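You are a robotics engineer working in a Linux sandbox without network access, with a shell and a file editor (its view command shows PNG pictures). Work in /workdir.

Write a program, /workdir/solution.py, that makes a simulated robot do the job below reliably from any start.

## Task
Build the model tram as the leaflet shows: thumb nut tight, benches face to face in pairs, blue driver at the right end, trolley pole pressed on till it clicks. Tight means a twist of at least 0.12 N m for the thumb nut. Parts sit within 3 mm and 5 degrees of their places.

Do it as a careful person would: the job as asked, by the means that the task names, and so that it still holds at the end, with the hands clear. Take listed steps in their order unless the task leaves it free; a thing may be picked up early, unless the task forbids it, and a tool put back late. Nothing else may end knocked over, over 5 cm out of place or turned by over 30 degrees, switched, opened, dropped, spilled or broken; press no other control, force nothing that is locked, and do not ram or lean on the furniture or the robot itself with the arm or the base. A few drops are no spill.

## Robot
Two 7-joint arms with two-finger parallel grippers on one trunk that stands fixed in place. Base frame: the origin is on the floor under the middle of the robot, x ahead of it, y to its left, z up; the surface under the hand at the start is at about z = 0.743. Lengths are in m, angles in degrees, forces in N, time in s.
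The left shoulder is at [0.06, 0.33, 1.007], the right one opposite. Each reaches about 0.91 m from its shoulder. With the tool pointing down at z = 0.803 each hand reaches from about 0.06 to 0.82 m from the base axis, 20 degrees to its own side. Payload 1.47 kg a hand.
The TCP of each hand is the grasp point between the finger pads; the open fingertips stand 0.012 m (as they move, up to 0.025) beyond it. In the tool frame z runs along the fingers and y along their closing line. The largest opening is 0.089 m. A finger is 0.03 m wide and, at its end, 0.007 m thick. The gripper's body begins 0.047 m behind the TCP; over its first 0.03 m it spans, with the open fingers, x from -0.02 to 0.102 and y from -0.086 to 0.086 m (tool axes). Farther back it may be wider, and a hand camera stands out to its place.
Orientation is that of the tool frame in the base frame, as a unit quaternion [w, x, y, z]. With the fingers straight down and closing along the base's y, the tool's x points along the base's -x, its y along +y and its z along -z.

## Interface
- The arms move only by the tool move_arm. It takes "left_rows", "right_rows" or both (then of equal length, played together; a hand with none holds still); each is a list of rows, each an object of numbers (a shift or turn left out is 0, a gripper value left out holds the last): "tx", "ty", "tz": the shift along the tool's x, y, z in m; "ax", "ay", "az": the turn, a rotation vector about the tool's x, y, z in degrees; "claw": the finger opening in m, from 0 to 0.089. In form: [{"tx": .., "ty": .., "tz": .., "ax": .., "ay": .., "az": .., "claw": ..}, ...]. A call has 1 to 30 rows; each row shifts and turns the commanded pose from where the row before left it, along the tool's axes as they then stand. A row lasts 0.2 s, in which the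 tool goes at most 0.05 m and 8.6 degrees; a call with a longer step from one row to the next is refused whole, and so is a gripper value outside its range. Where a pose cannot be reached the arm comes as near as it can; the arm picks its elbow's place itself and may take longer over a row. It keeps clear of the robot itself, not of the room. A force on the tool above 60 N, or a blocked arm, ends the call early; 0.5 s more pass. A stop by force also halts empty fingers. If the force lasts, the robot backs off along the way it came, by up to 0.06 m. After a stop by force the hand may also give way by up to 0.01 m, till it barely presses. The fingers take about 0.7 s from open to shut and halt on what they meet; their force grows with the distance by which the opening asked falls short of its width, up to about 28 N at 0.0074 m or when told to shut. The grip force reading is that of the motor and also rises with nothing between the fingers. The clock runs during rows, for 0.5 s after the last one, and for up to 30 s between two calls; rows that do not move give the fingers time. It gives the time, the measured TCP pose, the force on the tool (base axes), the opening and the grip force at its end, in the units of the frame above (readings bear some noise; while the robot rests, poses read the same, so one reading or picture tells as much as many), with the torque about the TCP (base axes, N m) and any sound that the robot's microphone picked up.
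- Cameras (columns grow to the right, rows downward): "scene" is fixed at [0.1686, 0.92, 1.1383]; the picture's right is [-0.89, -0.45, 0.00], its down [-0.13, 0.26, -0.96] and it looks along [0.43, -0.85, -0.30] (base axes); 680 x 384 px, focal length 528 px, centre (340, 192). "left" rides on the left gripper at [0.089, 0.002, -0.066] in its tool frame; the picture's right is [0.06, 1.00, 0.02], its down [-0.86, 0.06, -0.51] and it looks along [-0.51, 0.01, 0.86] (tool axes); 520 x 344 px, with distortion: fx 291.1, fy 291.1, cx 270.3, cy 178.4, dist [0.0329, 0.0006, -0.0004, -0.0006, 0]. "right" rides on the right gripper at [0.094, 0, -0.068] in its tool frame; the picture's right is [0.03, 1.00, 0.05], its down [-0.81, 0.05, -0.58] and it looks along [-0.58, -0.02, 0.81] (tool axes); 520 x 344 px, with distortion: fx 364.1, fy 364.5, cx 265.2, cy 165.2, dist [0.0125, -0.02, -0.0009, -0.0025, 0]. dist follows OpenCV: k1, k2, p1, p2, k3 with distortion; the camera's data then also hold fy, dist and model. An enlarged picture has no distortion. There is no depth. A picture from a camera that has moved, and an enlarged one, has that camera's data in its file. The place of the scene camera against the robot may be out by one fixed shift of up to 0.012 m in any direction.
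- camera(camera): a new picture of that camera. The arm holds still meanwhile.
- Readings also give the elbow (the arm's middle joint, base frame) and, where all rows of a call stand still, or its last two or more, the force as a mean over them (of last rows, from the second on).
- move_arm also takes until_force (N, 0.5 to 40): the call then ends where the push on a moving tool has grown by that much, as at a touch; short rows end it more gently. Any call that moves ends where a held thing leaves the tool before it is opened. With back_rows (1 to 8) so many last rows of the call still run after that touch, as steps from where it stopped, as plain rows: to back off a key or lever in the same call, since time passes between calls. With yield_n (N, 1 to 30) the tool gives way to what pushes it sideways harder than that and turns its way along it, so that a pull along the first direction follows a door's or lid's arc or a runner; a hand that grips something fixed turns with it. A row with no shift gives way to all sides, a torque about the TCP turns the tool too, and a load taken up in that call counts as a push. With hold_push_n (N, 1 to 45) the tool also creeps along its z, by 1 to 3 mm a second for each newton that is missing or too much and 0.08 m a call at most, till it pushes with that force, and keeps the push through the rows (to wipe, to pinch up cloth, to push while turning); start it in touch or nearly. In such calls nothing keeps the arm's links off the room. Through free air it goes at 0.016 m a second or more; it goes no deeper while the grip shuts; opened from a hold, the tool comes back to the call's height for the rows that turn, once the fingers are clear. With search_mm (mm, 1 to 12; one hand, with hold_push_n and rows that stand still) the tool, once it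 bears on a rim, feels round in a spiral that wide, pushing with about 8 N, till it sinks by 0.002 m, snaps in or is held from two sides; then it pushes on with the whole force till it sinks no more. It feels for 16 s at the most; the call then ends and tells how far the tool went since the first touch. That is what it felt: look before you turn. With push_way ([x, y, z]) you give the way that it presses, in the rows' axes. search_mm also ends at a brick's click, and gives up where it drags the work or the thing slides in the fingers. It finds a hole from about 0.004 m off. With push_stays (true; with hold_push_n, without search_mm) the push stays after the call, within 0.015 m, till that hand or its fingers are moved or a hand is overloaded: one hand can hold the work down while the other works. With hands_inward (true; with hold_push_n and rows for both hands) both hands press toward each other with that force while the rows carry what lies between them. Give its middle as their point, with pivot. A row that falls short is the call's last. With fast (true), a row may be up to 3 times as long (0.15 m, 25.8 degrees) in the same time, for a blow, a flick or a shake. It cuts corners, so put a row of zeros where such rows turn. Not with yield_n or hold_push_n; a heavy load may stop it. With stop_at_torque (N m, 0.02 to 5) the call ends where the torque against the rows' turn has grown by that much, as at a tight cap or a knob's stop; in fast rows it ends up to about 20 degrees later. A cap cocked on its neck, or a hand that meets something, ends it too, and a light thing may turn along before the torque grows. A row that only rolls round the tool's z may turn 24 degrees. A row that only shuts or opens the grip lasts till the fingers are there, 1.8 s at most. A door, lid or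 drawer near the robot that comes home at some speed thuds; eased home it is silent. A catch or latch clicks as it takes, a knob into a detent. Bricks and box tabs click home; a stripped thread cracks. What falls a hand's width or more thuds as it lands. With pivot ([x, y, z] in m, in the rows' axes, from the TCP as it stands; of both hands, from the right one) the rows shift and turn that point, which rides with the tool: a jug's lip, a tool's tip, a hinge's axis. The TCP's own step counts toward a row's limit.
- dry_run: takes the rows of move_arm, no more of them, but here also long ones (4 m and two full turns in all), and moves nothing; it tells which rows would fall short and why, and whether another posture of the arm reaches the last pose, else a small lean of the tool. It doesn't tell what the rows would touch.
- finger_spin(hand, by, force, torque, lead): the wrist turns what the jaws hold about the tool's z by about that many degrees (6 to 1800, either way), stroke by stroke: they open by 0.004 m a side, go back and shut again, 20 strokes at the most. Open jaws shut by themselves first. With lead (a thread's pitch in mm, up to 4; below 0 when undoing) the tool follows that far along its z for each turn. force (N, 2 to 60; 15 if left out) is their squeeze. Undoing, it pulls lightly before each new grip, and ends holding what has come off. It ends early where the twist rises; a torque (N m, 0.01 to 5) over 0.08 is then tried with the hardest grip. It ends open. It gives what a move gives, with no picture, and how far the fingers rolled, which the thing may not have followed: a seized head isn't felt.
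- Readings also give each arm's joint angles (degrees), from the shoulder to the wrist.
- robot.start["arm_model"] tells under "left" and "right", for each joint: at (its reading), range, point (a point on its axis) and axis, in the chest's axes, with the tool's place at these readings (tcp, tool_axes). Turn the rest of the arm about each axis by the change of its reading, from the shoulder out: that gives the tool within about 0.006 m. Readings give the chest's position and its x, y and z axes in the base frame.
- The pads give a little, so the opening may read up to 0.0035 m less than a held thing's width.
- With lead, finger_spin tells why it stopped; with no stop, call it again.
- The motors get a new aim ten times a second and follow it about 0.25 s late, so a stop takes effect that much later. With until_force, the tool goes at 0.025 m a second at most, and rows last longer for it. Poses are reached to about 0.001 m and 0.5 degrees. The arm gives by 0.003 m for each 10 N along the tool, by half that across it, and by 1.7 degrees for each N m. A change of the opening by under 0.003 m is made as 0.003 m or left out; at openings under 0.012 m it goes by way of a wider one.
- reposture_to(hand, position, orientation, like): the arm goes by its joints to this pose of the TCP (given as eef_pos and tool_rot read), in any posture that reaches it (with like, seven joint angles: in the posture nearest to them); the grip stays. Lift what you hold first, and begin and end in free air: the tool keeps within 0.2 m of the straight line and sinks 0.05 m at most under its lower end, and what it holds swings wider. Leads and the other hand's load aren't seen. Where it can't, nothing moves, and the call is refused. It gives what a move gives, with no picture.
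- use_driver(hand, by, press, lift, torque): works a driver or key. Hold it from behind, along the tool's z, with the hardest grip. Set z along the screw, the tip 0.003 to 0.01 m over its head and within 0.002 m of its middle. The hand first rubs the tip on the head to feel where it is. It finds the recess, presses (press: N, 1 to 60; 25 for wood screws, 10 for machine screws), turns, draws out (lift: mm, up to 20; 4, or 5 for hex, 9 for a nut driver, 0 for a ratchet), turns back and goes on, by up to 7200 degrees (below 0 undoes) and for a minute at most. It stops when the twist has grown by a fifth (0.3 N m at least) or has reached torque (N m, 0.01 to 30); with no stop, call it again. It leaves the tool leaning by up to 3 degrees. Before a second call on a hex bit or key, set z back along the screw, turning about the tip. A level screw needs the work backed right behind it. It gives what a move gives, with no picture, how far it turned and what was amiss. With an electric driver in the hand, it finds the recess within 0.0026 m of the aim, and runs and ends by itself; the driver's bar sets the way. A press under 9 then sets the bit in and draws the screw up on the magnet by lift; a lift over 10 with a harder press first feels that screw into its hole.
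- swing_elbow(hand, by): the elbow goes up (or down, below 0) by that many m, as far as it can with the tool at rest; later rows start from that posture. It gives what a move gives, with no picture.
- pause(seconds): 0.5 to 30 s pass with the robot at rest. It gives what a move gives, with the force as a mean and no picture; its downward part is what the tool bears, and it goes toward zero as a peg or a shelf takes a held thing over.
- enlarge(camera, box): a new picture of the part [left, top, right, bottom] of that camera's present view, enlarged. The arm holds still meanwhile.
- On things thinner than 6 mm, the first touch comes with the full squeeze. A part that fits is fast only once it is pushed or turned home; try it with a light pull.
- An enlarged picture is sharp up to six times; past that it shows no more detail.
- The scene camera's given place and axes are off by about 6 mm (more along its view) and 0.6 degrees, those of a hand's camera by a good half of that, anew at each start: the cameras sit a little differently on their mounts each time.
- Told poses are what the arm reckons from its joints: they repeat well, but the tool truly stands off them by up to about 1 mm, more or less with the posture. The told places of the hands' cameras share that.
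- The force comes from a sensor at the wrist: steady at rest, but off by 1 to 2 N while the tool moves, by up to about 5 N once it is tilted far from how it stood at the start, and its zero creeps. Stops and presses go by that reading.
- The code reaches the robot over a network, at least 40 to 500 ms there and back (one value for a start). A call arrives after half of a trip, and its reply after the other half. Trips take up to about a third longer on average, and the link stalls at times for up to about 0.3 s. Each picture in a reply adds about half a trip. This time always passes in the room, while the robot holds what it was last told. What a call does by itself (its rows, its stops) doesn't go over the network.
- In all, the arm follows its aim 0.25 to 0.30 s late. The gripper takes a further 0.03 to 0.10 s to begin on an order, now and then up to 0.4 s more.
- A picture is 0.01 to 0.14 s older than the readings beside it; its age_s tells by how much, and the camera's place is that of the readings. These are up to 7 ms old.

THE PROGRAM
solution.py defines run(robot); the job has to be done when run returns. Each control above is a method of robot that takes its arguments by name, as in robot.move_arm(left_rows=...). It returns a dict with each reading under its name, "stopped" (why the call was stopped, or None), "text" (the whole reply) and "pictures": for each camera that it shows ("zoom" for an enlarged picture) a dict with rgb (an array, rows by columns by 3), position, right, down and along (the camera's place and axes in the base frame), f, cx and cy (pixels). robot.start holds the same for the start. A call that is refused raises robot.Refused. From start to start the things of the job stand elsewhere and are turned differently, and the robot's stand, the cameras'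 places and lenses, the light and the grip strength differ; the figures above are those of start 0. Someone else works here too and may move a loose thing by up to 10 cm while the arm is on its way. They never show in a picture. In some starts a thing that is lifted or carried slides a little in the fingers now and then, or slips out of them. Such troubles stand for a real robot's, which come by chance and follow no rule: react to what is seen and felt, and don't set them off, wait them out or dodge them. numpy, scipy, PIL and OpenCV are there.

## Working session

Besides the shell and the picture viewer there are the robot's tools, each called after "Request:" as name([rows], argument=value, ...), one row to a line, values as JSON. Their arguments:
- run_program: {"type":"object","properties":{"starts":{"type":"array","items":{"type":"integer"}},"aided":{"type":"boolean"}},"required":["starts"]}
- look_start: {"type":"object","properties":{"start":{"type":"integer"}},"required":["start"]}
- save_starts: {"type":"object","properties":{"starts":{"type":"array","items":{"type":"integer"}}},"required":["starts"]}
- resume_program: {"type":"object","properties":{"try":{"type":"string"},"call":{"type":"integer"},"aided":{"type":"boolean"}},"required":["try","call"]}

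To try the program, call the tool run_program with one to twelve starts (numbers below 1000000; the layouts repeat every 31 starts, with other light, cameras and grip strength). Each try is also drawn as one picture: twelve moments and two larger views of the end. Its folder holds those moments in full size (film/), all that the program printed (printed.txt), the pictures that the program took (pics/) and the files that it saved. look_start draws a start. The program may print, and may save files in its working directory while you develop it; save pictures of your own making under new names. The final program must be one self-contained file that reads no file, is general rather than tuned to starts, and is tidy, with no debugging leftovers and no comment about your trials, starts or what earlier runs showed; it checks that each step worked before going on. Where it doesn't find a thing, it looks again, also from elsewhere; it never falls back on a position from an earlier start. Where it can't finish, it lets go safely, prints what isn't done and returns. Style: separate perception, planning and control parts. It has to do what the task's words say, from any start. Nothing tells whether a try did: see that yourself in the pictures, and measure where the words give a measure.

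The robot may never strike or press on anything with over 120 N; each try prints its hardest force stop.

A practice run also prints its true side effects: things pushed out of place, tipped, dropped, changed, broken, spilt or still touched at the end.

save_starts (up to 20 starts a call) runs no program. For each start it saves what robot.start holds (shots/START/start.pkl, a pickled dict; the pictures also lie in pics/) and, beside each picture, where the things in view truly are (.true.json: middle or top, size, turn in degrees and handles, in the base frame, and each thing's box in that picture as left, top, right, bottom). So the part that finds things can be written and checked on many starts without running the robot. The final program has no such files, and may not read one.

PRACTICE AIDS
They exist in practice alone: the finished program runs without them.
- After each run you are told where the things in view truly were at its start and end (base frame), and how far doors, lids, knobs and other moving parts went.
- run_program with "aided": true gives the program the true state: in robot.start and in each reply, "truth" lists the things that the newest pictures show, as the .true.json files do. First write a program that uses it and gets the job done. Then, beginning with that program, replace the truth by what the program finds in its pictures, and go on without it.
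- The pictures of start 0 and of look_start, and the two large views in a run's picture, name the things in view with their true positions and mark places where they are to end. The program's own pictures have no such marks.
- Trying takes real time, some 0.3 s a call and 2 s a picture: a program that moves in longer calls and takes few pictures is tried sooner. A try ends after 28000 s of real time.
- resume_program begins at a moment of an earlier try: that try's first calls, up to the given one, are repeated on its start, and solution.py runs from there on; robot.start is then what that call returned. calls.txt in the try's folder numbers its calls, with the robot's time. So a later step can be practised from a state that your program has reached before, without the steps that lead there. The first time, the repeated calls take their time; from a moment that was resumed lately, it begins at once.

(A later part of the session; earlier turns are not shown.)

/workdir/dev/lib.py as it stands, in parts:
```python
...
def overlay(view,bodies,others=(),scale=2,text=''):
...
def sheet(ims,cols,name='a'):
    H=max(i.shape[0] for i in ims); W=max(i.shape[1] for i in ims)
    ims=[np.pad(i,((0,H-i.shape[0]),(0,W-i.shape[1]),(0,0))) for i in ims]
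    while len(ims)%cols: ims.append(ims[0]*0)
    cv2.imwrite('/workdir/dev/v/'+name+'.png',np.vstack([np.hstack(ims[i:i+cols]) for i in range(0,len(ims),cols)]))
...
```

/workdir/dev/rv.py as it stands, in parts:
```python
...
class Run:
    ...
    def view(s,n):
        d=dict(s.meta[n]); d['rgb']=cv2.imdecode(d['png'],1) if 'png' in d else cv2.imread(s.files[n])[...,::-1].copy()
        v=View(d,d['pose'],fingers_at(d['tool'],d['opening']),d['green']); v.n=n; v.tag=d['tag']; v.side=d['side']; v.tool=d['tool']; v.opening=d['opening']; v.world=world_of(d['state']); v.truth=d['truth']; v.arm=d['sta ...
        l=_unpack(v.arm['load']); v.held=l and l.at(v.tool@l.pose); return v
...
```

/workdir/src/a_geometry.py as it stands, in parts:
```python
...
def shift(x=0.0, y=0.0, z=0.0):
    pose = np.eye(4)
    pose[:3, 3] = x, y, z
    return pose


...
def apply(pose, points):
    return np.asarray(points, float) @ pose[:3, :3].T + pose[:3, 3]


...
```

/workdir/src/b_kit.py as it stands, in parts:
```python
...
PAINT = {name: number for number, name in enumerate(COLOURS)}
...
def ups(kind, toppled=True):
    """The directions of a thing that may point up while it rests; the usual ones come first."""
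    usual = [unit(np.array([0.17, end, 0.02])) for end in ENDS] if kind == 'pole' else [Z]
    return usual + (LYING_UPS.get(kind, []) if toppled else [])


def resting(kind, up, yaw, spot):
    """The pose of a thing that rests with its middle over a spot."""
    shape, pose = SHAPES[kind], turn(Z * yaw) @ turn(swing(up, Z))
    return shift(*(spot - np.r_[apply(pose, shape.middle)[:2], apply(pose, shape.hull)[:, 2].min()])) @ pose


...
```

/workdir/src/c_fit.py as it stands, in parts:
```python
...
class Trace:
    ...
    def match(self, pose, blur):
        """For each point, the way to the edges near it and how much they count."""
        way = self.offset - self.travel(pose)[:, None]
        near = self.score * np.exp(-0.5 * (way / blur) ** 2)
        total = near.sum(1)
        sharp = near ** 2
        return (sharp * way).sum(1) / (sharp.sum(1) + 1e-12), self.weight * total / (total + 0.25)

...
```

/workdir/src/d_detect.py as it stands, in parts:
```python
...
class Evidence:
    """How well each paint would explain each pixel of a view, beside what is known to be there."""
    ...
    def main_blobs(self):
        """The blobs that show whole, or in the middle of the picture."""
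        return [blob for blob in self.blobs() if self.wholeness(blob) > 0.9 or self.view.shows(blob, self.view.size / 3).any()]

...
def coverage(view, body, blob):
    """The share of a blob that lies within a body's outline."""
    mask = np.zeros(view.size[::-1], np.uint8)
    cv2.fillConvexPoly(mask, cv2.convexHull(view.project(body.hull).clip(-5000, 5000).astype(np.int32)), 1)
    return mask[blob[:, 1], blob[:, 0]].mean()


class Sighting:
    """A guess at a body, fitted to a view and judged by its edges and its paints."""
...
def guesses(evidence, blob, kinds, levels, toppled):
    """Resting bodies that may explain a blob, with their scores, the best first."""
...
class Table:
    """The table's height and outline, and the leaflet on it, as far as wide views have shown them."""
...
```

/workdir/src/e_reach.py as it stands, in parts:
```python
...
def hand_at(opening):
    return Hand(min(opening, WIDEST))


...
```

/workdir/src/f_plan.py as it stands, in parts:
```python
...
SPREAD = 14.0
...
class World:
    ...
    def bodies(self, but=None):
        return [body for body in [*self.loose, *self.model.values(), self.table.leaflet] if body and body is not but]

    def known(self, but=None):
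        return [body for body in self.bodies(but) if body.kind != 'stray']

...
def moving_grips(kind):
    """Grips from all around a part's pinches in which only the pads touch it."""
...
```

View /workdir/dev/v/a.png

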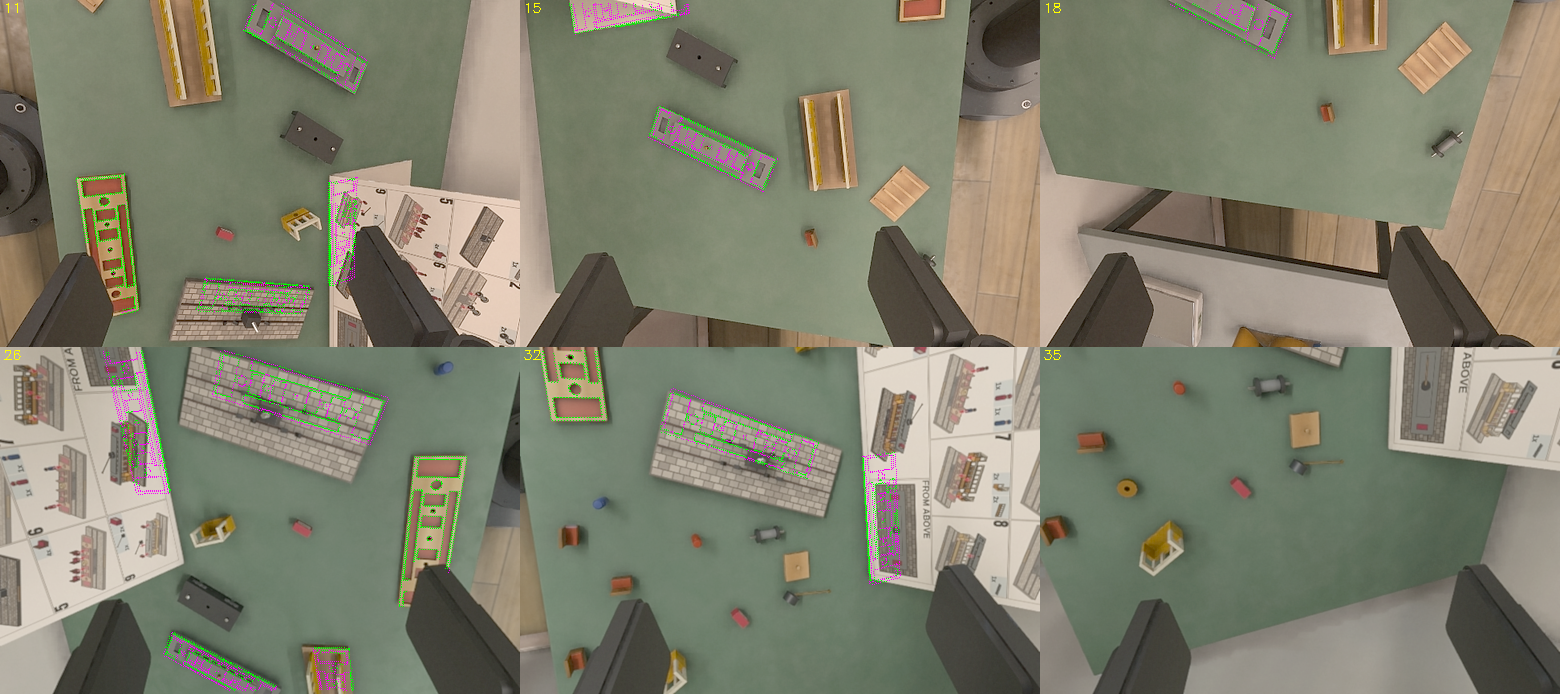

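```bash
cd /workdir/dev; grep "note bench" ../runs/036_start8/log.txt | tail -3; grep "note bench" ../runs/036_start12/log.txt | tail -12; cat > t21.py <<'E'
# which resting faces lead to which, with one move on an empty table
from lib import *
T=Table(740); T.frame=shift(330); T.low=np.array([0,-600]); T.high=np.array([760,650])
for kind in sys.argv[1:]:
    g=moving_grips(kind); U=ups(kind); ok=[]
    for up in U:
        P=resting(kind,up,0,np.zeros(3)); tools=P@g.poses; lean=np.degrees(np.arccos(np.clip(-tools[:,2,2],-1,1)))
        low=np.array([min(apply(t,hand_at(round(w+SPREAD)).fingers)[:,2].min(),apply(t,hand_at(round(w)).fingers)[:,2].min(),apply(t,hand_at(round(w)).body)[:,2].min()-5) for t,w in zip(tools,g.widths)])
        ok.append((lean<68)&(np.abs(tools[:,2,1])<.5)&(low>.4))
    print(kind,len(g.poses),[tuple(u.round(1).tolist()) for u in U]); print(np.array([[int((a&b).sum()) for b in ok] for a in ok]))
E
python3 t21.py bench cab box driver nut truck floor roof side
```

```text
[1085 1661s]     note bench [ 390. -110.  739.] 0 [1. 0. 0.]
[1103 1692s]     note bench [ 391. -111.  739.] 90 [1. 0. 0.]
[1120 1717s]     note bench [ 391. -110.  739.] 0 [1. 0. 0.]
[746 1266s]     note bench [680. 280. 744.] 19 [ 1.   -0.   -0.01]
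[770 1304s]     note bench [727. 208. 745.] 48 [ 1.    0.   -0.02]
[771 1304s]     note bench [627.  86. 798.] 17 [ 0.98 -0.16 -0.12]
[801 1356s]     note bench [740. 240. 744.] -30 [1. 0. 0.]
[824 1388s]     note bench [759. 229. 744.] -32 [1.   0.   0.02]
[846 1425s]     note bench [530. 240. 744.] -120 [1. 0. 0.]
[862 1449s]     note bench [531. 240. 744.] -60 [1. 0. 0.]
[879 1475s]     note bench [530. 240. 744.] 30 [1. 0. 0.]
[896 1502s]     note bench [531. 241. 744.] -90 [1. 0. 0.]
[912 1526s]     note bench [530. 240. 744.] -60 [1. 0. 0.]
[929 1553s]     note bench [530. 240. 744.] 30 [1. 0. 0.]
[946 1581s]     note bench [531. 240. 744.] -90 [1. 0. 0.]
bench 864 [(0.0, 0.0, 1.0), (1.0, 0.0, 0.0), (-1.0, -0.0, -0.0), (0.0, 1.0, 0.0), (-0.0, -1.0, -0.0), (-0.8, 0.0, -0.6)]
[[106   0   0   0   0   0]
 [  0   6   0   0   0   0]
 [  0   0  58   0   0  15]
 [  0   0   0  60   0   0]
 [  0   0   0   0  60   0]
 [  0   0  15   0   0  40]]
cab 1278 [(0.0, 0.0, 1.0), (1.0, 0.0, 0.0), (-1.0, -0.0, -0.0), (0.0, 1.0, 0.0), (-0.0, -1.0, -0.0), (-0.0, -0.0, -1.0)]
[[484  10  12  37  36   0]
 [ 10 116   0   0   0   6]
 [ 12   0 136   0   0   7]
 [ 37   0   0 157   0  11]
 [ 36   0   0   0 134  10]
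 [  0   6   7  11  10 211]]
box 864 [(0.0, 0.0, 1.0), (1.0, 0.0, 0.0), (0.0, 1.0, 0.0), (-0.0, -0.0, -1.0)]
[[88  0  0  0]
 [ 0 10  0  0]
 [ 0  0 74  0]
 [ 0  0  0 20]]
driver 2592 [(0.0, 0.0, 1.0), (1.0, 0.0, 0.0), (-0.0, -0.0, -1.0)]
[[612   0   0]
 [  0  10   0]
 [  0   0 720]]
nut 2592 [(0.0, 0.0, 1.0), (1.0, 0.0, 0.0), (-0.0, -0.0, -1.0)]
[[192   0   0]
 [  0  44   0]
 [  0   0  36]]
truck 284 [(0.0, 0.0, 1.0), (-0.0, -0.0, -1.0), (0.0, 1.0, 0.0)]
[[74  0  0]
 [ 0 72  0]
 [ 0  0  0]]
floor 803 [(0.0, 0.0, 1.0), (-0.0, -0.0, -1.0), (0.0, 1.0, 0.0)]
[[18  0  0]
 [ 0 18  0]
 [ 0  0  0]]
roof 2107 [(0.0, 0.0, 1.0), (-0.0, -0.0, -1.0), (0.0, 1.0, 0.0)]
[[633   0  16]
 [  0 556   0]
 [ 16   0  69]]
side 1248 [(0.0, 0.0, 1.0), (0.0, 1.0, 0.0), (0.0, -1.0, 0.1)]
[[215   0   0]
 [  0  18   0]
 [  0   0  30]]
```

```bash
cd /workdir/dev; awk -F'[][ ]' '$2>=615 && $2<=760' ../runs/036_start11/log.txt | grep -v "reposture\|dry_run" | cut -c1-130 | head -40; python3 - <<'E'
from rv import *
for name,lo,hi in (('036_start11',630,735),('036_start12',504,560),('036_start37',1050,1131)):
    R=Run(name); print(name,[(n,m['tag'][:6],round(m['f'])) for n,m in R.meta.items() if lo<n<hi])
E
awk -F'[][ ]' '$2>=492 && $2<=590' ../runs/036_start12/log.txt | grep -v "reposture\|dry_run" | cut -c1-130
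```

```text
[615 912s]     fit _fit_or_forget side q=0.80 n=1049 [-0.25 -0.03 -0.16 -0.   -0.   -0.11]
[615 912s]     mark side 0.83958143
[615 912s]     fit _read_mark side q=0.80 n=1049 [ 0.11  0.01 -0.11 -0.   -0.    0.  ]
[615 912s] PLAN near side right side [525. 207. 768.] cost 1.2 w4 lean 0 seat
[623 928s]     fit _fit_or_forget side q=0.68 n=618 [ 0.68 -0.52  0.    0.    0.    0.03]
[627 935s]   grasp 4.2/4 [ 0.14  0.   -0.34  0.    0.16  0.  ] [-0.3  1.  -1. ]
[630 939s]    < move_arm stopped in row 15 (right hand): the held thing left the tool; the commanded pose is now the measured one
[630 939s] SETBACK the side slipped out of the fingers 1
[643 957s]     note side [590.  75. 764.] -157 [-0. -0.  1.]
[643 957s]     note side [604.  74. 777.] -157 [-0.  0.  1.]
[648 964s]     fit _fit_or_forget side q=0.29 n=935 [ 1.12 -4.91  0.01  0.    0.    2.21]
[648 964s] SETBACK the side is not where it was 1
[668 994s]     fit _fit_or_forget side q=0.36 n=1120 [ 0.    2.64 -0.   -0.   -0.   -4.19]
[668 994s] SETBACK the side is not where it was 1
[685 1020s]     note stray [578.  65. 752.] 21 [0. 0. 1.]
[690 1026s]     note side [591.  73. 764.] -157 [-0. -0.  1.]
[695 1036s]     fit _fit_or_forget side q=0.32 n=1112 [ 5.24 -4.59  0.   -0.   -0.   -3.13]
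[695 1036s] SETBACK the side is not where it was 1
[712 1062s]     note stray [578.  66. 753.] 19 [0. 0. 1.]
[717 1069s]     note side [591.  73. 765.] -157 [-0. -0.  1.]
[722 1079s]     fit _fit_or_forget side q=0.46 n=1119 [ 0.52 -6.1  -0.05 -0.   -0.   -4.89]
[722 1079s]     mark side 0.6979514
[722 1079s]     fit _read_mark side q=0.46 n=1118 [-0.12 -0.06 -0.05 -0.   -0.   -0.  ]
[722 1079s] PLAN near side right side [591.  67. 764.] cost 0.1 w4 lean 0 seat
[730 1094s]     fit _fit_or_forget side q=0.62 n=458 [-1.5   1.32  0.02 -0.   -0.    4.06]
[730 1094s] SETBACK the side is not where it was 1
[743 1112s]     note side [588.  72. 764.] -158 [-0.  0.  1.]
[747 1118s]     fit _fit_or_forget side q=0.45 n=1122 [ 3.48 -5.61 -0.05 -0.   -0.   -3.63]
[747 1118s]     mark side 0.6848917
[747 1118s]     fit _read_mark side q=0.46 n=1117 [-0.3  -0.18 -0.06 -0.   -0.   -0.11]
[747 1118s] PLAN near side right side [591.  67. 764.] cost 0.1 w4 lean 0 seat
[755 1133s]     fit _fit_or_forget side q=0.62 n=477 [-1.84  1.5   0.02 -0.   -0.    4.14]
[755 1133s] SETBACK the side is not where it was 1
036_start11 [(634, 'find_m', 339), (642, 'scan', 293), (643, 'scan', 663), (648, '_read_', 684), (656, 'find_m', 339), (664, 'scan', 293), (668, '_read_', 684), (676, 'find_m', 339), (684, 'scan', 293), (685, 'scan', 678), (689, 'scan', 293), (690, 'scan', 1026), (695, '_read_', 684), (703, 'find_m', 339), (711, 'scan', 293), (712, 'scan', 672), (716, 'scan', 293), (717, 'scan', 1040), (722, '_read_', 681), (730, 'locate', 372), (734, 'find_m', 339)]
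036_start12 [(511, 'find_m', 320), (518, 'scan', 321), (519, 'scan', 1902), (522, 'examin', 1457), (526, 'examin', 1709), (530, 'locate', 1124), (539, 'line_u', 321), (540, 'line_u', 649), (543, 'line_u', 321), (544, 'line_u', 838)]
036_start37 [(1053, 'check_', 1145), (1063, 'examin', 1102), (1067, 'examin', 907), (1072, 'find_m', 340), (1077, 'scan', 340), (1078, 'scan', 1699), (1081, 'examin', 1102), (1085, 'examin', 907), (1092, 'find_m', 340), (1097, 'scan', 340), (1098, 'scan', 1716), (1101, 'examin', 1102), (1105, 'examin', 921), (1110, 'find_m', 340), (1115, 'scan', 340), (1116, 'scan', 1666), (1120, 'scan', 340), (1121, 'scan', 1324), (1125, 'examin', 1116), (1129, 'examin', 950)]
[492 825s]     fit _is_seated floor q=0.86 n=417 [ 0.06 -0.33 -0.28  0.   -0.    0.08]
[492 825s]     fit <genexpr> bench q=0.89 n=363 [ 0.21 -0.02  0.53 -0.   -0.   -0.22]
[492 825s]     fit <genexpr> bench q=0.88 n=364 [ 0.26  0.06  0.67 -0.2  -0.11 -0.07]
[492 825s] PLAN bench 3 right bench [ 625. -404.  750.] cost 0.7 w24 lean 0 seat
[497 833s]     fit _fit_or_forget bench q=0.85 n=843 [-0.16 -0.94 -0.21 -0.    0.   -0.02]
[501 841s]   grasp 24.0/24 [ 0.31  0.   -0.25  0.    0.    0.  ] [ 0.4 -0.3  0.3]
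[504 845s]    < move_arm stopped in row 8 (right hand): the held thing left the tool; the commanded pose is now the measured one
[504 845s] SETBACK the bench slipped out of the fingers 1
[519 871s]     note bench [ 650. -326.  744.] -153 [-1.   -0.   -0.03]
[526 883s]     fit _fit_or_forget bench q=0.80 n=837 [-0.61 -0.83 -2.12 -0.42  1.86  0.46]
[526 883s] PLAN bench 3 right bench [ 482. -242.  750.] cost 0.6 w24 lean 0 seat
[530 888s]     fit _fit_or_forget bench q=0.82 n=888 [-0.48 -0.75 -0.06 -0.   -0.   -0.07]
[534 896s]   grasp 24.0/24 [-0.37  0.    0.49  0.    0.29  0.  ] [ 0.5 -0.6  0.5]
[540 903s]     fit check_load bench q=0.72 n=868 [-0.24 -0.82  1.11  0.01  2.04 -0.  ]
[540 903s]     fit check_load bench q=0.81 n=862 [-1.64 -0.59  2.55 -0.04  3.76  0.13]
[540 903s]     fit line_up floor q=0.82 n=577 [ 1.42  0.84 -1.32  0.   -0.    0.14]
[544 908s]     fit check_load bench q=0.83 n=1084 [-0.48  0.44 -0.85 -0.02  0.07  0.09]
[544 908s]     fit check_load bench q=0.86 n=1076 [ 0.2   0.39 -1.53  0.03 -0.14  0.16]
[544 908s]     fit line_up floor q=0.88 n=524 [ 0.15 -0.13 -0.04  0.   -0.    0.  ]
[546 913s]     felt True 4.25 above goal; xy [ 0.63 -1.04] F [ 0.7 -1.   0.5]
[547 918s]     slipped in: F [-1.  -3.7  2.2] at [0.   0.34 0.95]
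[548 920s]     felt True 5.93 above goal; xy [-0.25  0.34] F [ 0.9 -0.9  0.8]
[548 920s]   HEIGHT bench 3 0.95 F [ 0.9 -0.9  0.8] T [ 0.06  0.1  -0.04] off [0.08 0.47 0.95]
[550 922s]    < move_arm right hand out of reach, approached as far as the arm can: row 3 (row 3: the arm is stretched; short by 0
[550 922s] SETBACK the right arm fell short 1
[567 952s] PLAN bench 3 right bench [ 649. -327.  742.] cost 11.0 w24 lean 3 [ 530. -166.  744.]
[571 958s]     fit _fit_or_forget bench q=0.72 n=482 [-0.96 -0.07 -0.05  0.   -0.   -0.17]
[575 965s]   grasp 24.0/24 [-0.76  0.    0.33  0.    0.09 -0.  ] [ 0.3 -1.3  0.8]
[582 976s]     fit check_load bench q=0.82 n=393 [ 0.4  -0.53  0.27 -0.21  2.46  0.42]
[582 976s]     fit check_load bench q=0.83 n=394 [ 0.58 -0.52  0.13 -0.46  2.76  0.42]
[584 981s]     felt True 3.18 above goal; xy [0.31 0.86] F [ 0.5 -1.   0.6]
[584 981s]     note bench [ 530. -179.  744.] -90 [-1.  0.  0.]
[586 984s] PLAN bench 3 right bench [ 530. -179.  744.] cost 9.5 w24 lean 0 [ 523. -168.  744.]
```

```bash
cd /workdir/dev; cat > mv.py <<'E'
# views of several runs: mv.py RUN:n,n RUN:n ...
from rv import *
ims=[]
for a in sys.argv[1:]:
    name,ns=a.split(':'); R=Run(name)
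    for n in map(int,ns.split(',')):
        v=R.view(n); ims.append(overlay(v,[] if os.environ.get('RAW') else [b for b in v.world.bodies()+[v.held] if b and b.kind!='leaflet'],scale=1,text=f'{name} {n} {v.tag} {v.side}'))
k=float(os.environ.get('K',1)); sheet([cv2.resize(im,None,fx=k,fy=k,interpolation=cv2.INTER_AREA) for im in ims],min(len(ims),int(3/k)))
E
RAW=1 python3 mv.py 036_start11:643,648,690 036_start12:771 036_start37:1078,1085;  awk -F'[][ ]' '$2>=1060' ../runs/036_start37/log.txt | grep -v "reposture\|dry_run" | cut -c1-130; grep "note pole" ../runs/036_start37/log.txt | head -1
```

```text
[1067 2282s]     fit _fit_or_forget pole q=0.27 n=1054 [ 1.32 -0.51 -1.19 -2.39 -0.55 -0.35]
[1067 2282s] SETBACK the pole is not where it was 1
[1078 2302s]     note pole [ 721. -408.  755.] 120 [0.2  0.98 0.03]
[1085 2317s]     fit _fit_or_forget pole q=0.21 n=944 [-0.6  -0.05 -3.52  3.77  3.07 -0.09]
[1085 2317s] SETBACK the pole is not where it was 1
[1098 2340s]     note pole [ 720. -409.  755.] 120 [0.07 1.   0.02]
[1105 2355s]     fit _fit_or_forget pole q=0.24 n=1020 [ 0.26 -0.84  0.29  0.96  1.1  -1.42]
[1105 2355s] SETBACK the pole is not where it was 1
[1116 2374s]     note stray [ 661. -380.  763.] 57 [0. 0. 1.]
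[1121 2384s]     note pole [ 664. -384.  755.] -60 [0.19 0.98 0.03]
[1129 2402s]     fit _fit_or_forget pole q=0.56 n=975 [-0.66  1.59 -3.49 -1.65 -3.25  0.49]
[1131 2409s] END real 2560 cpu 107 elbow -0.469
[171 334s]     note pole [ 719. -408.  755.] 120 [0.2  0.98 0.03]
```

View /workdir/dev/v/a.png

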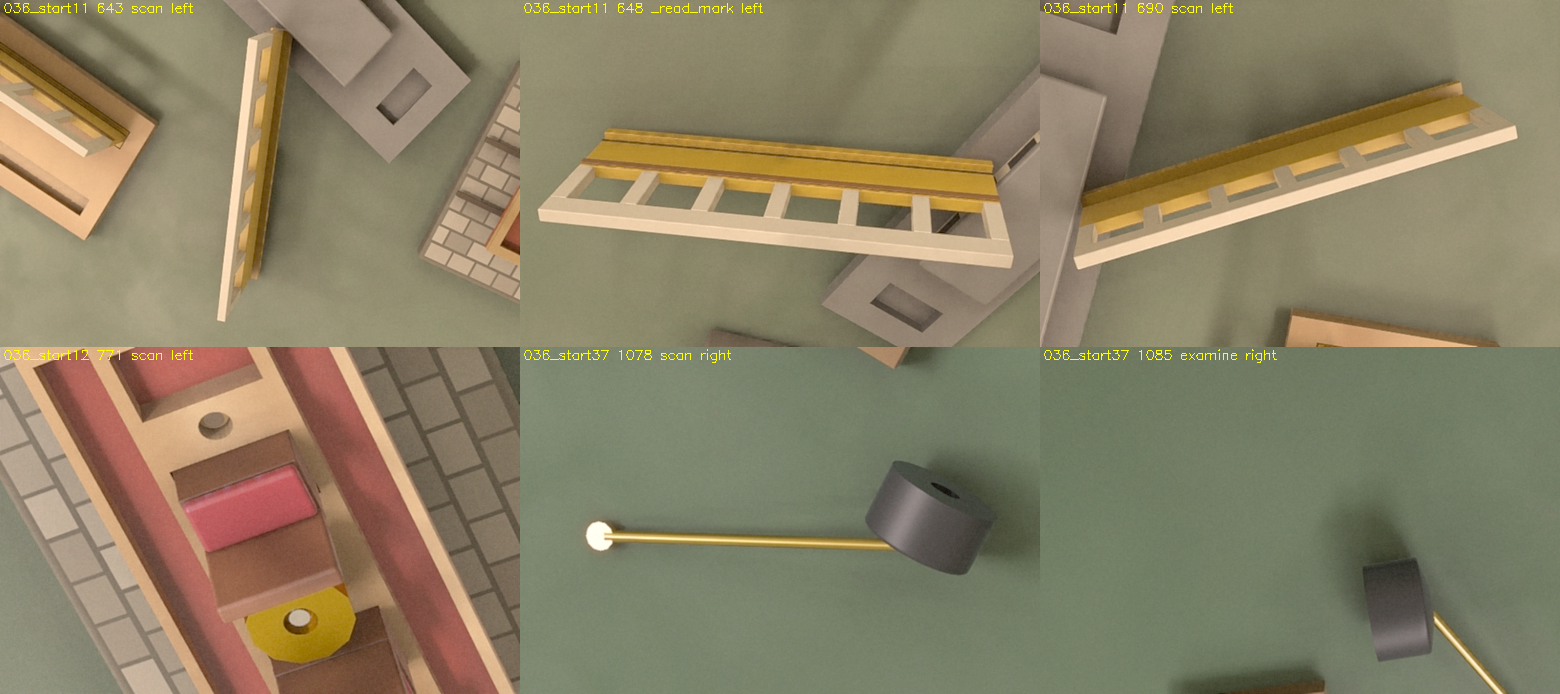

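```bash
cd /workdir/dev; awk -F'[][ ]' '$2>=558 && $2<=580' ../runs/036_start35/log.txt | grep "dry_run\|PLAN" | cut -c1-420; echo; cat ../runs/036*/log.txt | grep dry_run | sed 's/.*dry_run//' | grep -o "row [0-9]*: [a-z][^;]*;" | sed 's/row [0-9]*://' | sort | uniq -c;  awk -F'[][ ]' '$2>=810 && $2<=816' ../runs/036_start36/log.txt | cut -c1-220; grep -h "reposture " ../runs/036_start9/log.txt | cut -c1-230 | head -8; cat > /tmp/e.py <<'E'
from rv import *
R=Run('036_start37'); v=R.view(1078); ev=Evidence(v,v.world.known()); b=ev.main_blobs(); print([len(x) for x in b])
ims=[cv2.cvtColor((255*a).clip(0,255).astype('u1'),cv2.COLOR_GRAY2BGR) for a in (ev.strange,ev.match[PAINT['black']])]
for s,g in guesses(ev,b[0],['pole'],[v.world.table.level],None):
    S=Sighting(ev,g); print(round(s,2),g.middle,S.paints,S.fit.quality,S.shown,coverage(v,S.body,b[0]))
print(v.green,v.rgb[175,400],v.rgb[150,450],v.rgb[250,250])
sheet(ims,2)
E
python3 - < /tmp/e.py
```

```text
[558 911s] PLAN right cab right cab [ 681. -192.  768.] cost 2.2 w48 lean 0 seat

[810 1418s] PLAN trolley pole right pole [531. -40. 742.] cost 16.5 w2.3 lean 53 handover
[814 1428s]    < move_arm the right forearm leant on something, up to 26 N | stops so far: 1 | stopped in row 12 (right hand): the arm was blocked (forearm on something outside); the commanded pose is now the measured on
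[814 1428s] SETBACK the right arm was stopped: stopped in row 12 (right hand): the arm was blocked (forearm on something outside); the commanded pose is now the measured one 1
[816 1430s]    < move_arm the right forearm leant on something, up to 9 N | stops so far: 1
[3 4s]    reposture right [   3.   -0.   -0.  114.   -0.   79. -177.] from [  94.  -35.  -74.  114.  -34.   79. -150.] to [  28.   -6.  -24.  105.   -2.   80. -175.] miss [-0.1  0.  -0.7] []
[54 94s]    reposture right [  24.    0.    0.  113.   -0.   46. -104.] from [-34.  41.  68. 113. -10.  46. -77.] to [ -1.  15.  28. 107.  27.  59. -99.] miss [0.08 0.3  0.22] []
[62 109s]    reposture left [-45.  -0.  -0. 135.  -0.  67. -45.] from [  3. -27. -42. 135. -19.  67. -28.] to [-43. -21.  -1. 126.  -1.  76. -44.] miss [ 0.17 -0.03 -0.1 ] []
[65 116s]    reposture left [ 21.  -0.   0. 142.   0.  58.  72.] from [-38. -30.  55. 142.  12.  58.  51.] to [ 21. -21.   0. 134. -15.  70.  72.] miss [-0.29 -0.15  0.1 ] []
[82 140s]    reposture left [  16.    0.    0.  124.    0.   44. -107.] from [-41.  21.  62. 124.  16.  44. -98.] to [ -12.    6.   29.  119.   32.   59. -106.] miss [ 0.43 -0.38  0.34] []
[122 209s]    reposture right [ 34.  -0.   0. 111.   0.  71. 126.] from [-41. -25.  60. 111.   2.  71. 111.] to [ 22.  -8.  10.  97. -20.  85. 125.] miss [0.15 0.28 0.12] []
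[182 319s]    reposture left [-15.   0.  -0.  96.   0.  59. 118.] from [ 21.  38. -44.  96.  31.  59. 100.] to [-14.  26.  -1.  92.   1.  63. 118.] miss [ 0.4  -0.07  0.51] []
[200 350s]    reposture left [ 20.   0.   0.  98.  -0.  57. -78.] from [-16.  37.  44.  98. -30.  57. -59.] to [ 19.  24.   1.  95.  -0.  61. -78.] miss [ 0.56 -0.15  0.13] []
[12194]
0.67 [ 721.91 -403.85  755.32] 0.7833593050638835 0.5280563164878567 0.776595744680851 0.5942266688535345
0.66 [ 694.3  -427.02  755.32] 0.6164850590311882 0.46977999616046234 0.8671328671328671 0.6015253403313104
0.64 [ 696.05 -364.81  755.32] 0.6481404430497952 0.37424181015722796 0.8237410071942446 0.5930785632278169
0.53 [ 663.92 -409.84  755.32] 0.45730084871900256 0.12621183163737434 0.8834586466165414 0.6011973101525341
[70.02 81.16 57.54] [63 56 54] [27 29 21] [73 83 60]
```

View /workdir/dev/v/a.png

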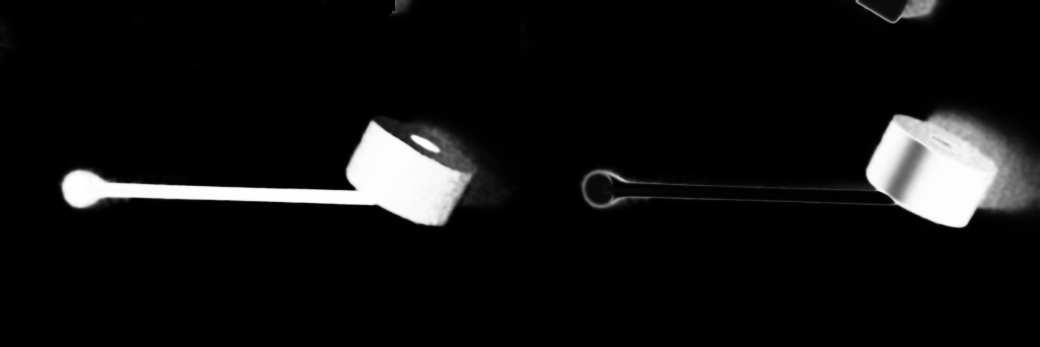

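```bash
cd /workdir && wc -l src/*.py dev/*.py && cat src/a_geometry.py
```

```text
   256 src/a_geometry.py
   290 src/b_kit.py
   253 src/c_fit.py
   341 src/d_detect.py
   162 src/e_reach.py
   334 src/f_plan.py
   223 src/g_control.py
   231 src/h_eyes.py
   197 src/i_hands.py
   148 src/j_job.py
    68 dev/ba.py
    21 dev/ba2.py
    82 dev/base0.py
    14 dev/build.py
    49 dev/collect.py
    18 dev/e1.py
     5 dev/e2.py
    11 dev/e3.py
     6 dev/ed.py
    26 dev/ik.py
    32 dev/ik2.py
     8 dev/last.py
    30 dev/lib.py
    87 dev/log.py
    62 dev/models0.py
    16 dev/mont.py
    13 dev/montage.py
     8 dev/mv.py
    28 dev/ortho.py
    26 dev/rv.py
    16 dev/sl.py
    15 dev/t1.py
    36 dev/t10.py
     8 dev/t11.py
    17 dev/t12.py
    23 dev/t13.py
    15 dev/t14.py
    26 dev/t15.py
    25 dev/t16.py
    15 dev/t17.py
    13 dev/t18.py
    15 dev/t19.py
    22 dev/t2.py
    14 dev/t20.py
    10 dev/t21.py
    40 dev/t3.py
    13 dev/t4.py
    37 dev/t5.py
    17 dev/t6.py
    15 dev/t7.py
    25 dev/t8.py
    14 dev/t9.py
     6 dev/tr.py
     7 dev/truth.py
    26 dev/x1.py
    29 dev/x2.py
    17 dev/x3.py
  3561 total
"""Builds the model tram of the leaflet with two arms and their hand cameras.

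Lengths are in mm and angles in degrees; poses are 4 x 4 matrices in the base frame.
The parts: geometry, the kit's shapes, perception, planning, control, and the job itself.
"""
import contextlib
import functools
import itertools
import re
from dataclasses import dataclass

import cv2
import numpy as np
from numpy.linalg import inv
from scipy.ndimage import maximum_filter1d
from scipy.optimize import least_squares
from scipy.spatial import ConvexHull
from scipy.spatial.transform import Rotation


# ======================================================================================
# Geometry
# ======================================================================================

X, Y, Z = np.eye(3)


def shift(x=0.0, y=0.0, z=0.0):
    pose = np.eye(4)
    pose[:3, 3] = x, y, z
    return pose


def turn(rotvec):
    pose = np.eye(4)
    pose[:3, :3] = cv2.Rodrigues(np.radians(np.asarray(rotvec, float)))[0]
    return pose


def rotvec_of(pose):
    return Rotation.from_matrix(pose[:3, :3]).as_rotvec(degrees=True)


def apply(pose, points):
    return np.asarray(points, float) @ pose[:3, :3].T + pose[:3, 3]


def apply_each(poses, points):
    return points @ np.swapaxes(poses[..., :3, :3], -1, -2) + poses[..., None, :3, 3]


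def nudge(pose, step, about=None):
    """The pose shifted by step[:3] and turned by step[3:] (outer axes) about a point."""
    about = pose[:3, 3] if about is None else about
    return shift(*(about + step[:3])) @ turn(step[3:]) @ shift(*-about) @ pose


def gap(pose, origin, point=(0, 0, 0)):
    """The step that takes origin to pose, turning about a point that rides on them."""
    return np.r_[apply(pose, point) - apply(origin, point), rotvec_of(pose @ inv(origin))]


def norm(v):
    return np.linalg.norm(v, axis=-1)


def dot(a, b):
    return (a * b).sum(-1, keepdims=True)


def unit(v):
    return v / np.maximum(norm(v), 1e-12)[..., None]


def wrap(angle):
    return (angle + 180.0) % 360.0 - 180.0


def heading(v):
    return np.degrees(np.arctan2(v[1], v[0]))


def angle_between(a, b):
    return np.degrees(np.arccos(np.clip(unit(a) @ unit(b), -1, 1)))


def swing(a, b):
    """The rotation vector that turns direction a into direction b."""
    axis = np.cross(a, b)
    if norm(axis) < 1e-9:
        axis = np.cross(a, X if abs(a[0]) < 0.9 else Y)
    return unit(axis) * angle_between(a, b)


class Solid:
    """A convex piece of a shape; without a paint it is cut out of the other pieces of its group."""

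    def __init__(self, points, paint, group=0):
        self.points, self.paint, self.group = np.asarray(points, float), paint, group

    def moved(self, pose, group=0):
        return Solid(apply(pose, self.points), self.paint, group)

    def skin(self, spacing):
        """Points spread over the surface."""
        points = []
        for corners in self.points[ConvexHull(self.points).simplices]:
            count = int(1.5 * norm(corners - np.roll(corners, 1, 0)).max() / spacing) + 1
            i, j = np.triu_indices(count + 1)
            points.append(np.c_[i, j - i, count - j] @ corners / count)
        points = np.vstack([self.points, *points])
        return points[np.unique(np.rint(points / spacing), axis=0, return_index=True)[1]]

    def faces_and_edges(self):
        hull = ConvexHull(self.points)
        same = np.abs(hull.equations[:, None] - hull.equations[None]).max(2) < 1e-6
        kept, face = np.unique(same.argmax(1), return_inverse=True)
        edges = [(*np.delete(corners, k), face[i], face[j])
                 for i, (corners, others) in enumerate(zip(hull.simplices, hull.neighbors))
                 for k, j in enumerate(others) if face[i] < face[j]]
        return hull.equations[kept], np.array(edges)


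def span(extent):
    return (-extent / 2, extent / 2) if np.isscalar(extent) else extent


def block(xs, ys, zs, paint=None, at=(0, 0)):
    """A box; each extent is a (from, to) pair or a centred size."""
    return Solid(np.array(list(itertools.product(span(xs), span(ys), span(zs)))) + (*at, 0), paint)


def lathe(profile, paint=None, at=(0, 0), sides=16):
    """A round piece about z from (diameter, z) pairs."""
    a = np.arange(sides) * 2 * np.pi / sides
    ring = np.c_[np.cos(a), np.sin(a), 0 * a] * np.pi / sides / np.sin(np.pi / sides) / 2
    return Solid(np.vstack([ring * d + (*at, z) for d, z in profile]), paint)


def rod(diameter, zs, paint=None, at=(0, 0), sides=16):
    return lathe([(diameter, z) for z in span(zs)], paint, at, sides)


class Shape:
    """A rigid thing made of convex pieces: it can be hit by rays and knows its edges."""

    def __init__(self, solids):
        self.solids = solids = sorted(solids, key=lambda s: s.paint is None)
        self.paints = np.array([PAINT[s.paint] for s in solids if s.paint])
        self.groups = np.array([s.group for s in solids])
        planes, edges = zip(*[s.faces_and_edges() for s in solids])
        self.first = np.cumsum([0] + [len(p) for p in planes])
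        offsets = np.cumsum([0] + [len(s.points) for s in solids])
        self.planes = np.vstack(planes)
        self.vertices = np.vstack([s.points for s in solids])
        self.edges = np.vstack([e + (v, v, f, f) for e, v, f in zip(edges, offsets, self.first)])
        self.hollow = self.edges[:, 2] >= self.first[len(self.paints)]
        self.smooth = (self.planes[self.edges[:, 2], :3] * self.planes[self.edges[:, 3], :3]).sum(1) > 0.85
        points = self.vertices[:offsets[len(self.paints)]]
        self.hull = points[ConvexHull(points).vertices]
        self.low, self.high = points.min(0), points.max(0)
        self.middle = (self.low + self.high) / 2
        self.radius = norm(self.hull - self.middle).max()

    def skin(self):
        return np.vstack([solid.skin(np.clip(self.radius / 10, 3, 25)) for solid in self.solids if solid.paint])

    def cast(self, eye, rays):
        """Distance, surface normal and paint where unit rays from one eye first hit."""
        depth, normal, paint = np.full(len(rays), np.inf), np.zeros((len(rays), 3)), np.zeros(len(rays), int)
        slabs = (np.array([self.low, self.high])[:, None] - eye) / (rays + 1e-12)
        near = np.flatnonzero(np.maximum(slabs.min(0).max(1), 0) < slabs.max(0).min(1))
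        if not len(near):
            return depth, normal, paint
        slope = (self.planes[:, :3] @ rays[near].T + 1e-12).astype(np.float32)
        reach = -(self.planes @ np.r_[eye, 1]).astype(np.float32)[:, None] / slope
        entry, leave = np.where(slope < 0, reach, -np.inf), np.where(slope > 0, reach, np.inf)
        ranges = list(zip(self.first, self.first[1:]))
        t_in = np.array([entry[a:b].max(0) for a, b in ranges])
        t_out = np.array([leave[a:b].min(0) for a, b in ranges])
        count = len(self.paints)
        t = t_in[:count]
        for cut in range(count, len(ranges)):
            akin = self.groups[:count, None] == self.groups[cut]
            t = np.where(akin & (t > t_in[cut] - 0.01) & (t < t_out[cut]), t_out[cut], t)
        t = np.where((t < t_out[:count] - 0.01) & (t > 0), t, np.inf)
        best = t.min(0)
        hit = np.isfinite(best)
        plane = (reach[:, hit] == best[hit]).argmax(0)
        depth[near], paint[near] = best, self.paints[t.argmin(0)]
        normal[near[hit]] = self.planes[plane, :3] * -np.sign(slope[plane, np.flatnonzero(hit)])[:, None]
        return depth, normal, paint

    def outline(self, eye):
        """The edges that may show from an eye, as pairs of vertex numbers."""
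        facing = (self.planes @ np.r_[eye, 1] > 0)[self.edges[:, 2:]]
        sharp = ~self.smooth & (facing.any(1) | self.hollow)
        return self.edges[sharp | (~self.hollow & (facing[:, 0] != facing[:, 1])), :2]

    def distance(self, points):
        """A lower bound of each point's distance from the pieces, below zero inside."""
        count = len(self.paints)
        planes = self.planes[:self.first[count]]
        height = planes[:, :3] @ points.T + planes[:, 3:]
        return np.min([height[a:b].max(0) for a, b in zip(self.first[:count], self.first[1:])], 0)


class Assembly(Shape):
    """The shape of several bodies that move as one."""

    def __init__(self, members):
        super().__init__([solid.moved(body.pose, k) for k, body in enumerate(members) for solid in body.shape.solids])
        self.members = members


class Body:
    """A shape at a pose."""

    def __init__(self, kind, pose, shape=None):
        self.kind, self.pose, self.shape = kind, pose, shape or SHAPES[kind]
        self.examined = False

    def at(self, pose):
        return Body(self.kind, pose, self.shape)

    def members(self):
        if isinstance(self.shape, Assembly):
            return [member.at(self.pose @ member.pose) for member in self.shape.members]
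        return [self]

    def is_same(self, other):
        return self.kind == other.kind and norm(self.middle - other.middle) < 11

    @property
    def middle(self):
        return apply(self.pose, self.shape.middle)

    @property
    def hull(self):
        return apply(self.pose, self.shape.hull)

    def surroundings(self, margin):
        return (self.hull[:, None] + margin * np.vstack([np.eye(3), -np.eye(3)])).reshape(-1, 3)


def cast(bodies, eye, rays):
    """Distance, normal, paint and body number (-1 for none) of each ray's first hit."""
    depth, normal = np.full(len(rays), 1e5), np.tile(Z, (len(rays), 1))
    paint, owner = np.full(len(rays), PAINT['table']), np.full(len(rays), -1)
    for number, body in enumerate(bodies):
        rotation = body.pose[:3, :3]
        d, n, p = body.shape.cast(apply(inv(body.pose), eye), rays @ rotation)
        first = d < depth
        depth[first], normal[first], paint[first], owner[first] = d[first], n[first] @ rotation.T, p[first], number
    return depth, normal, paint, owner
```

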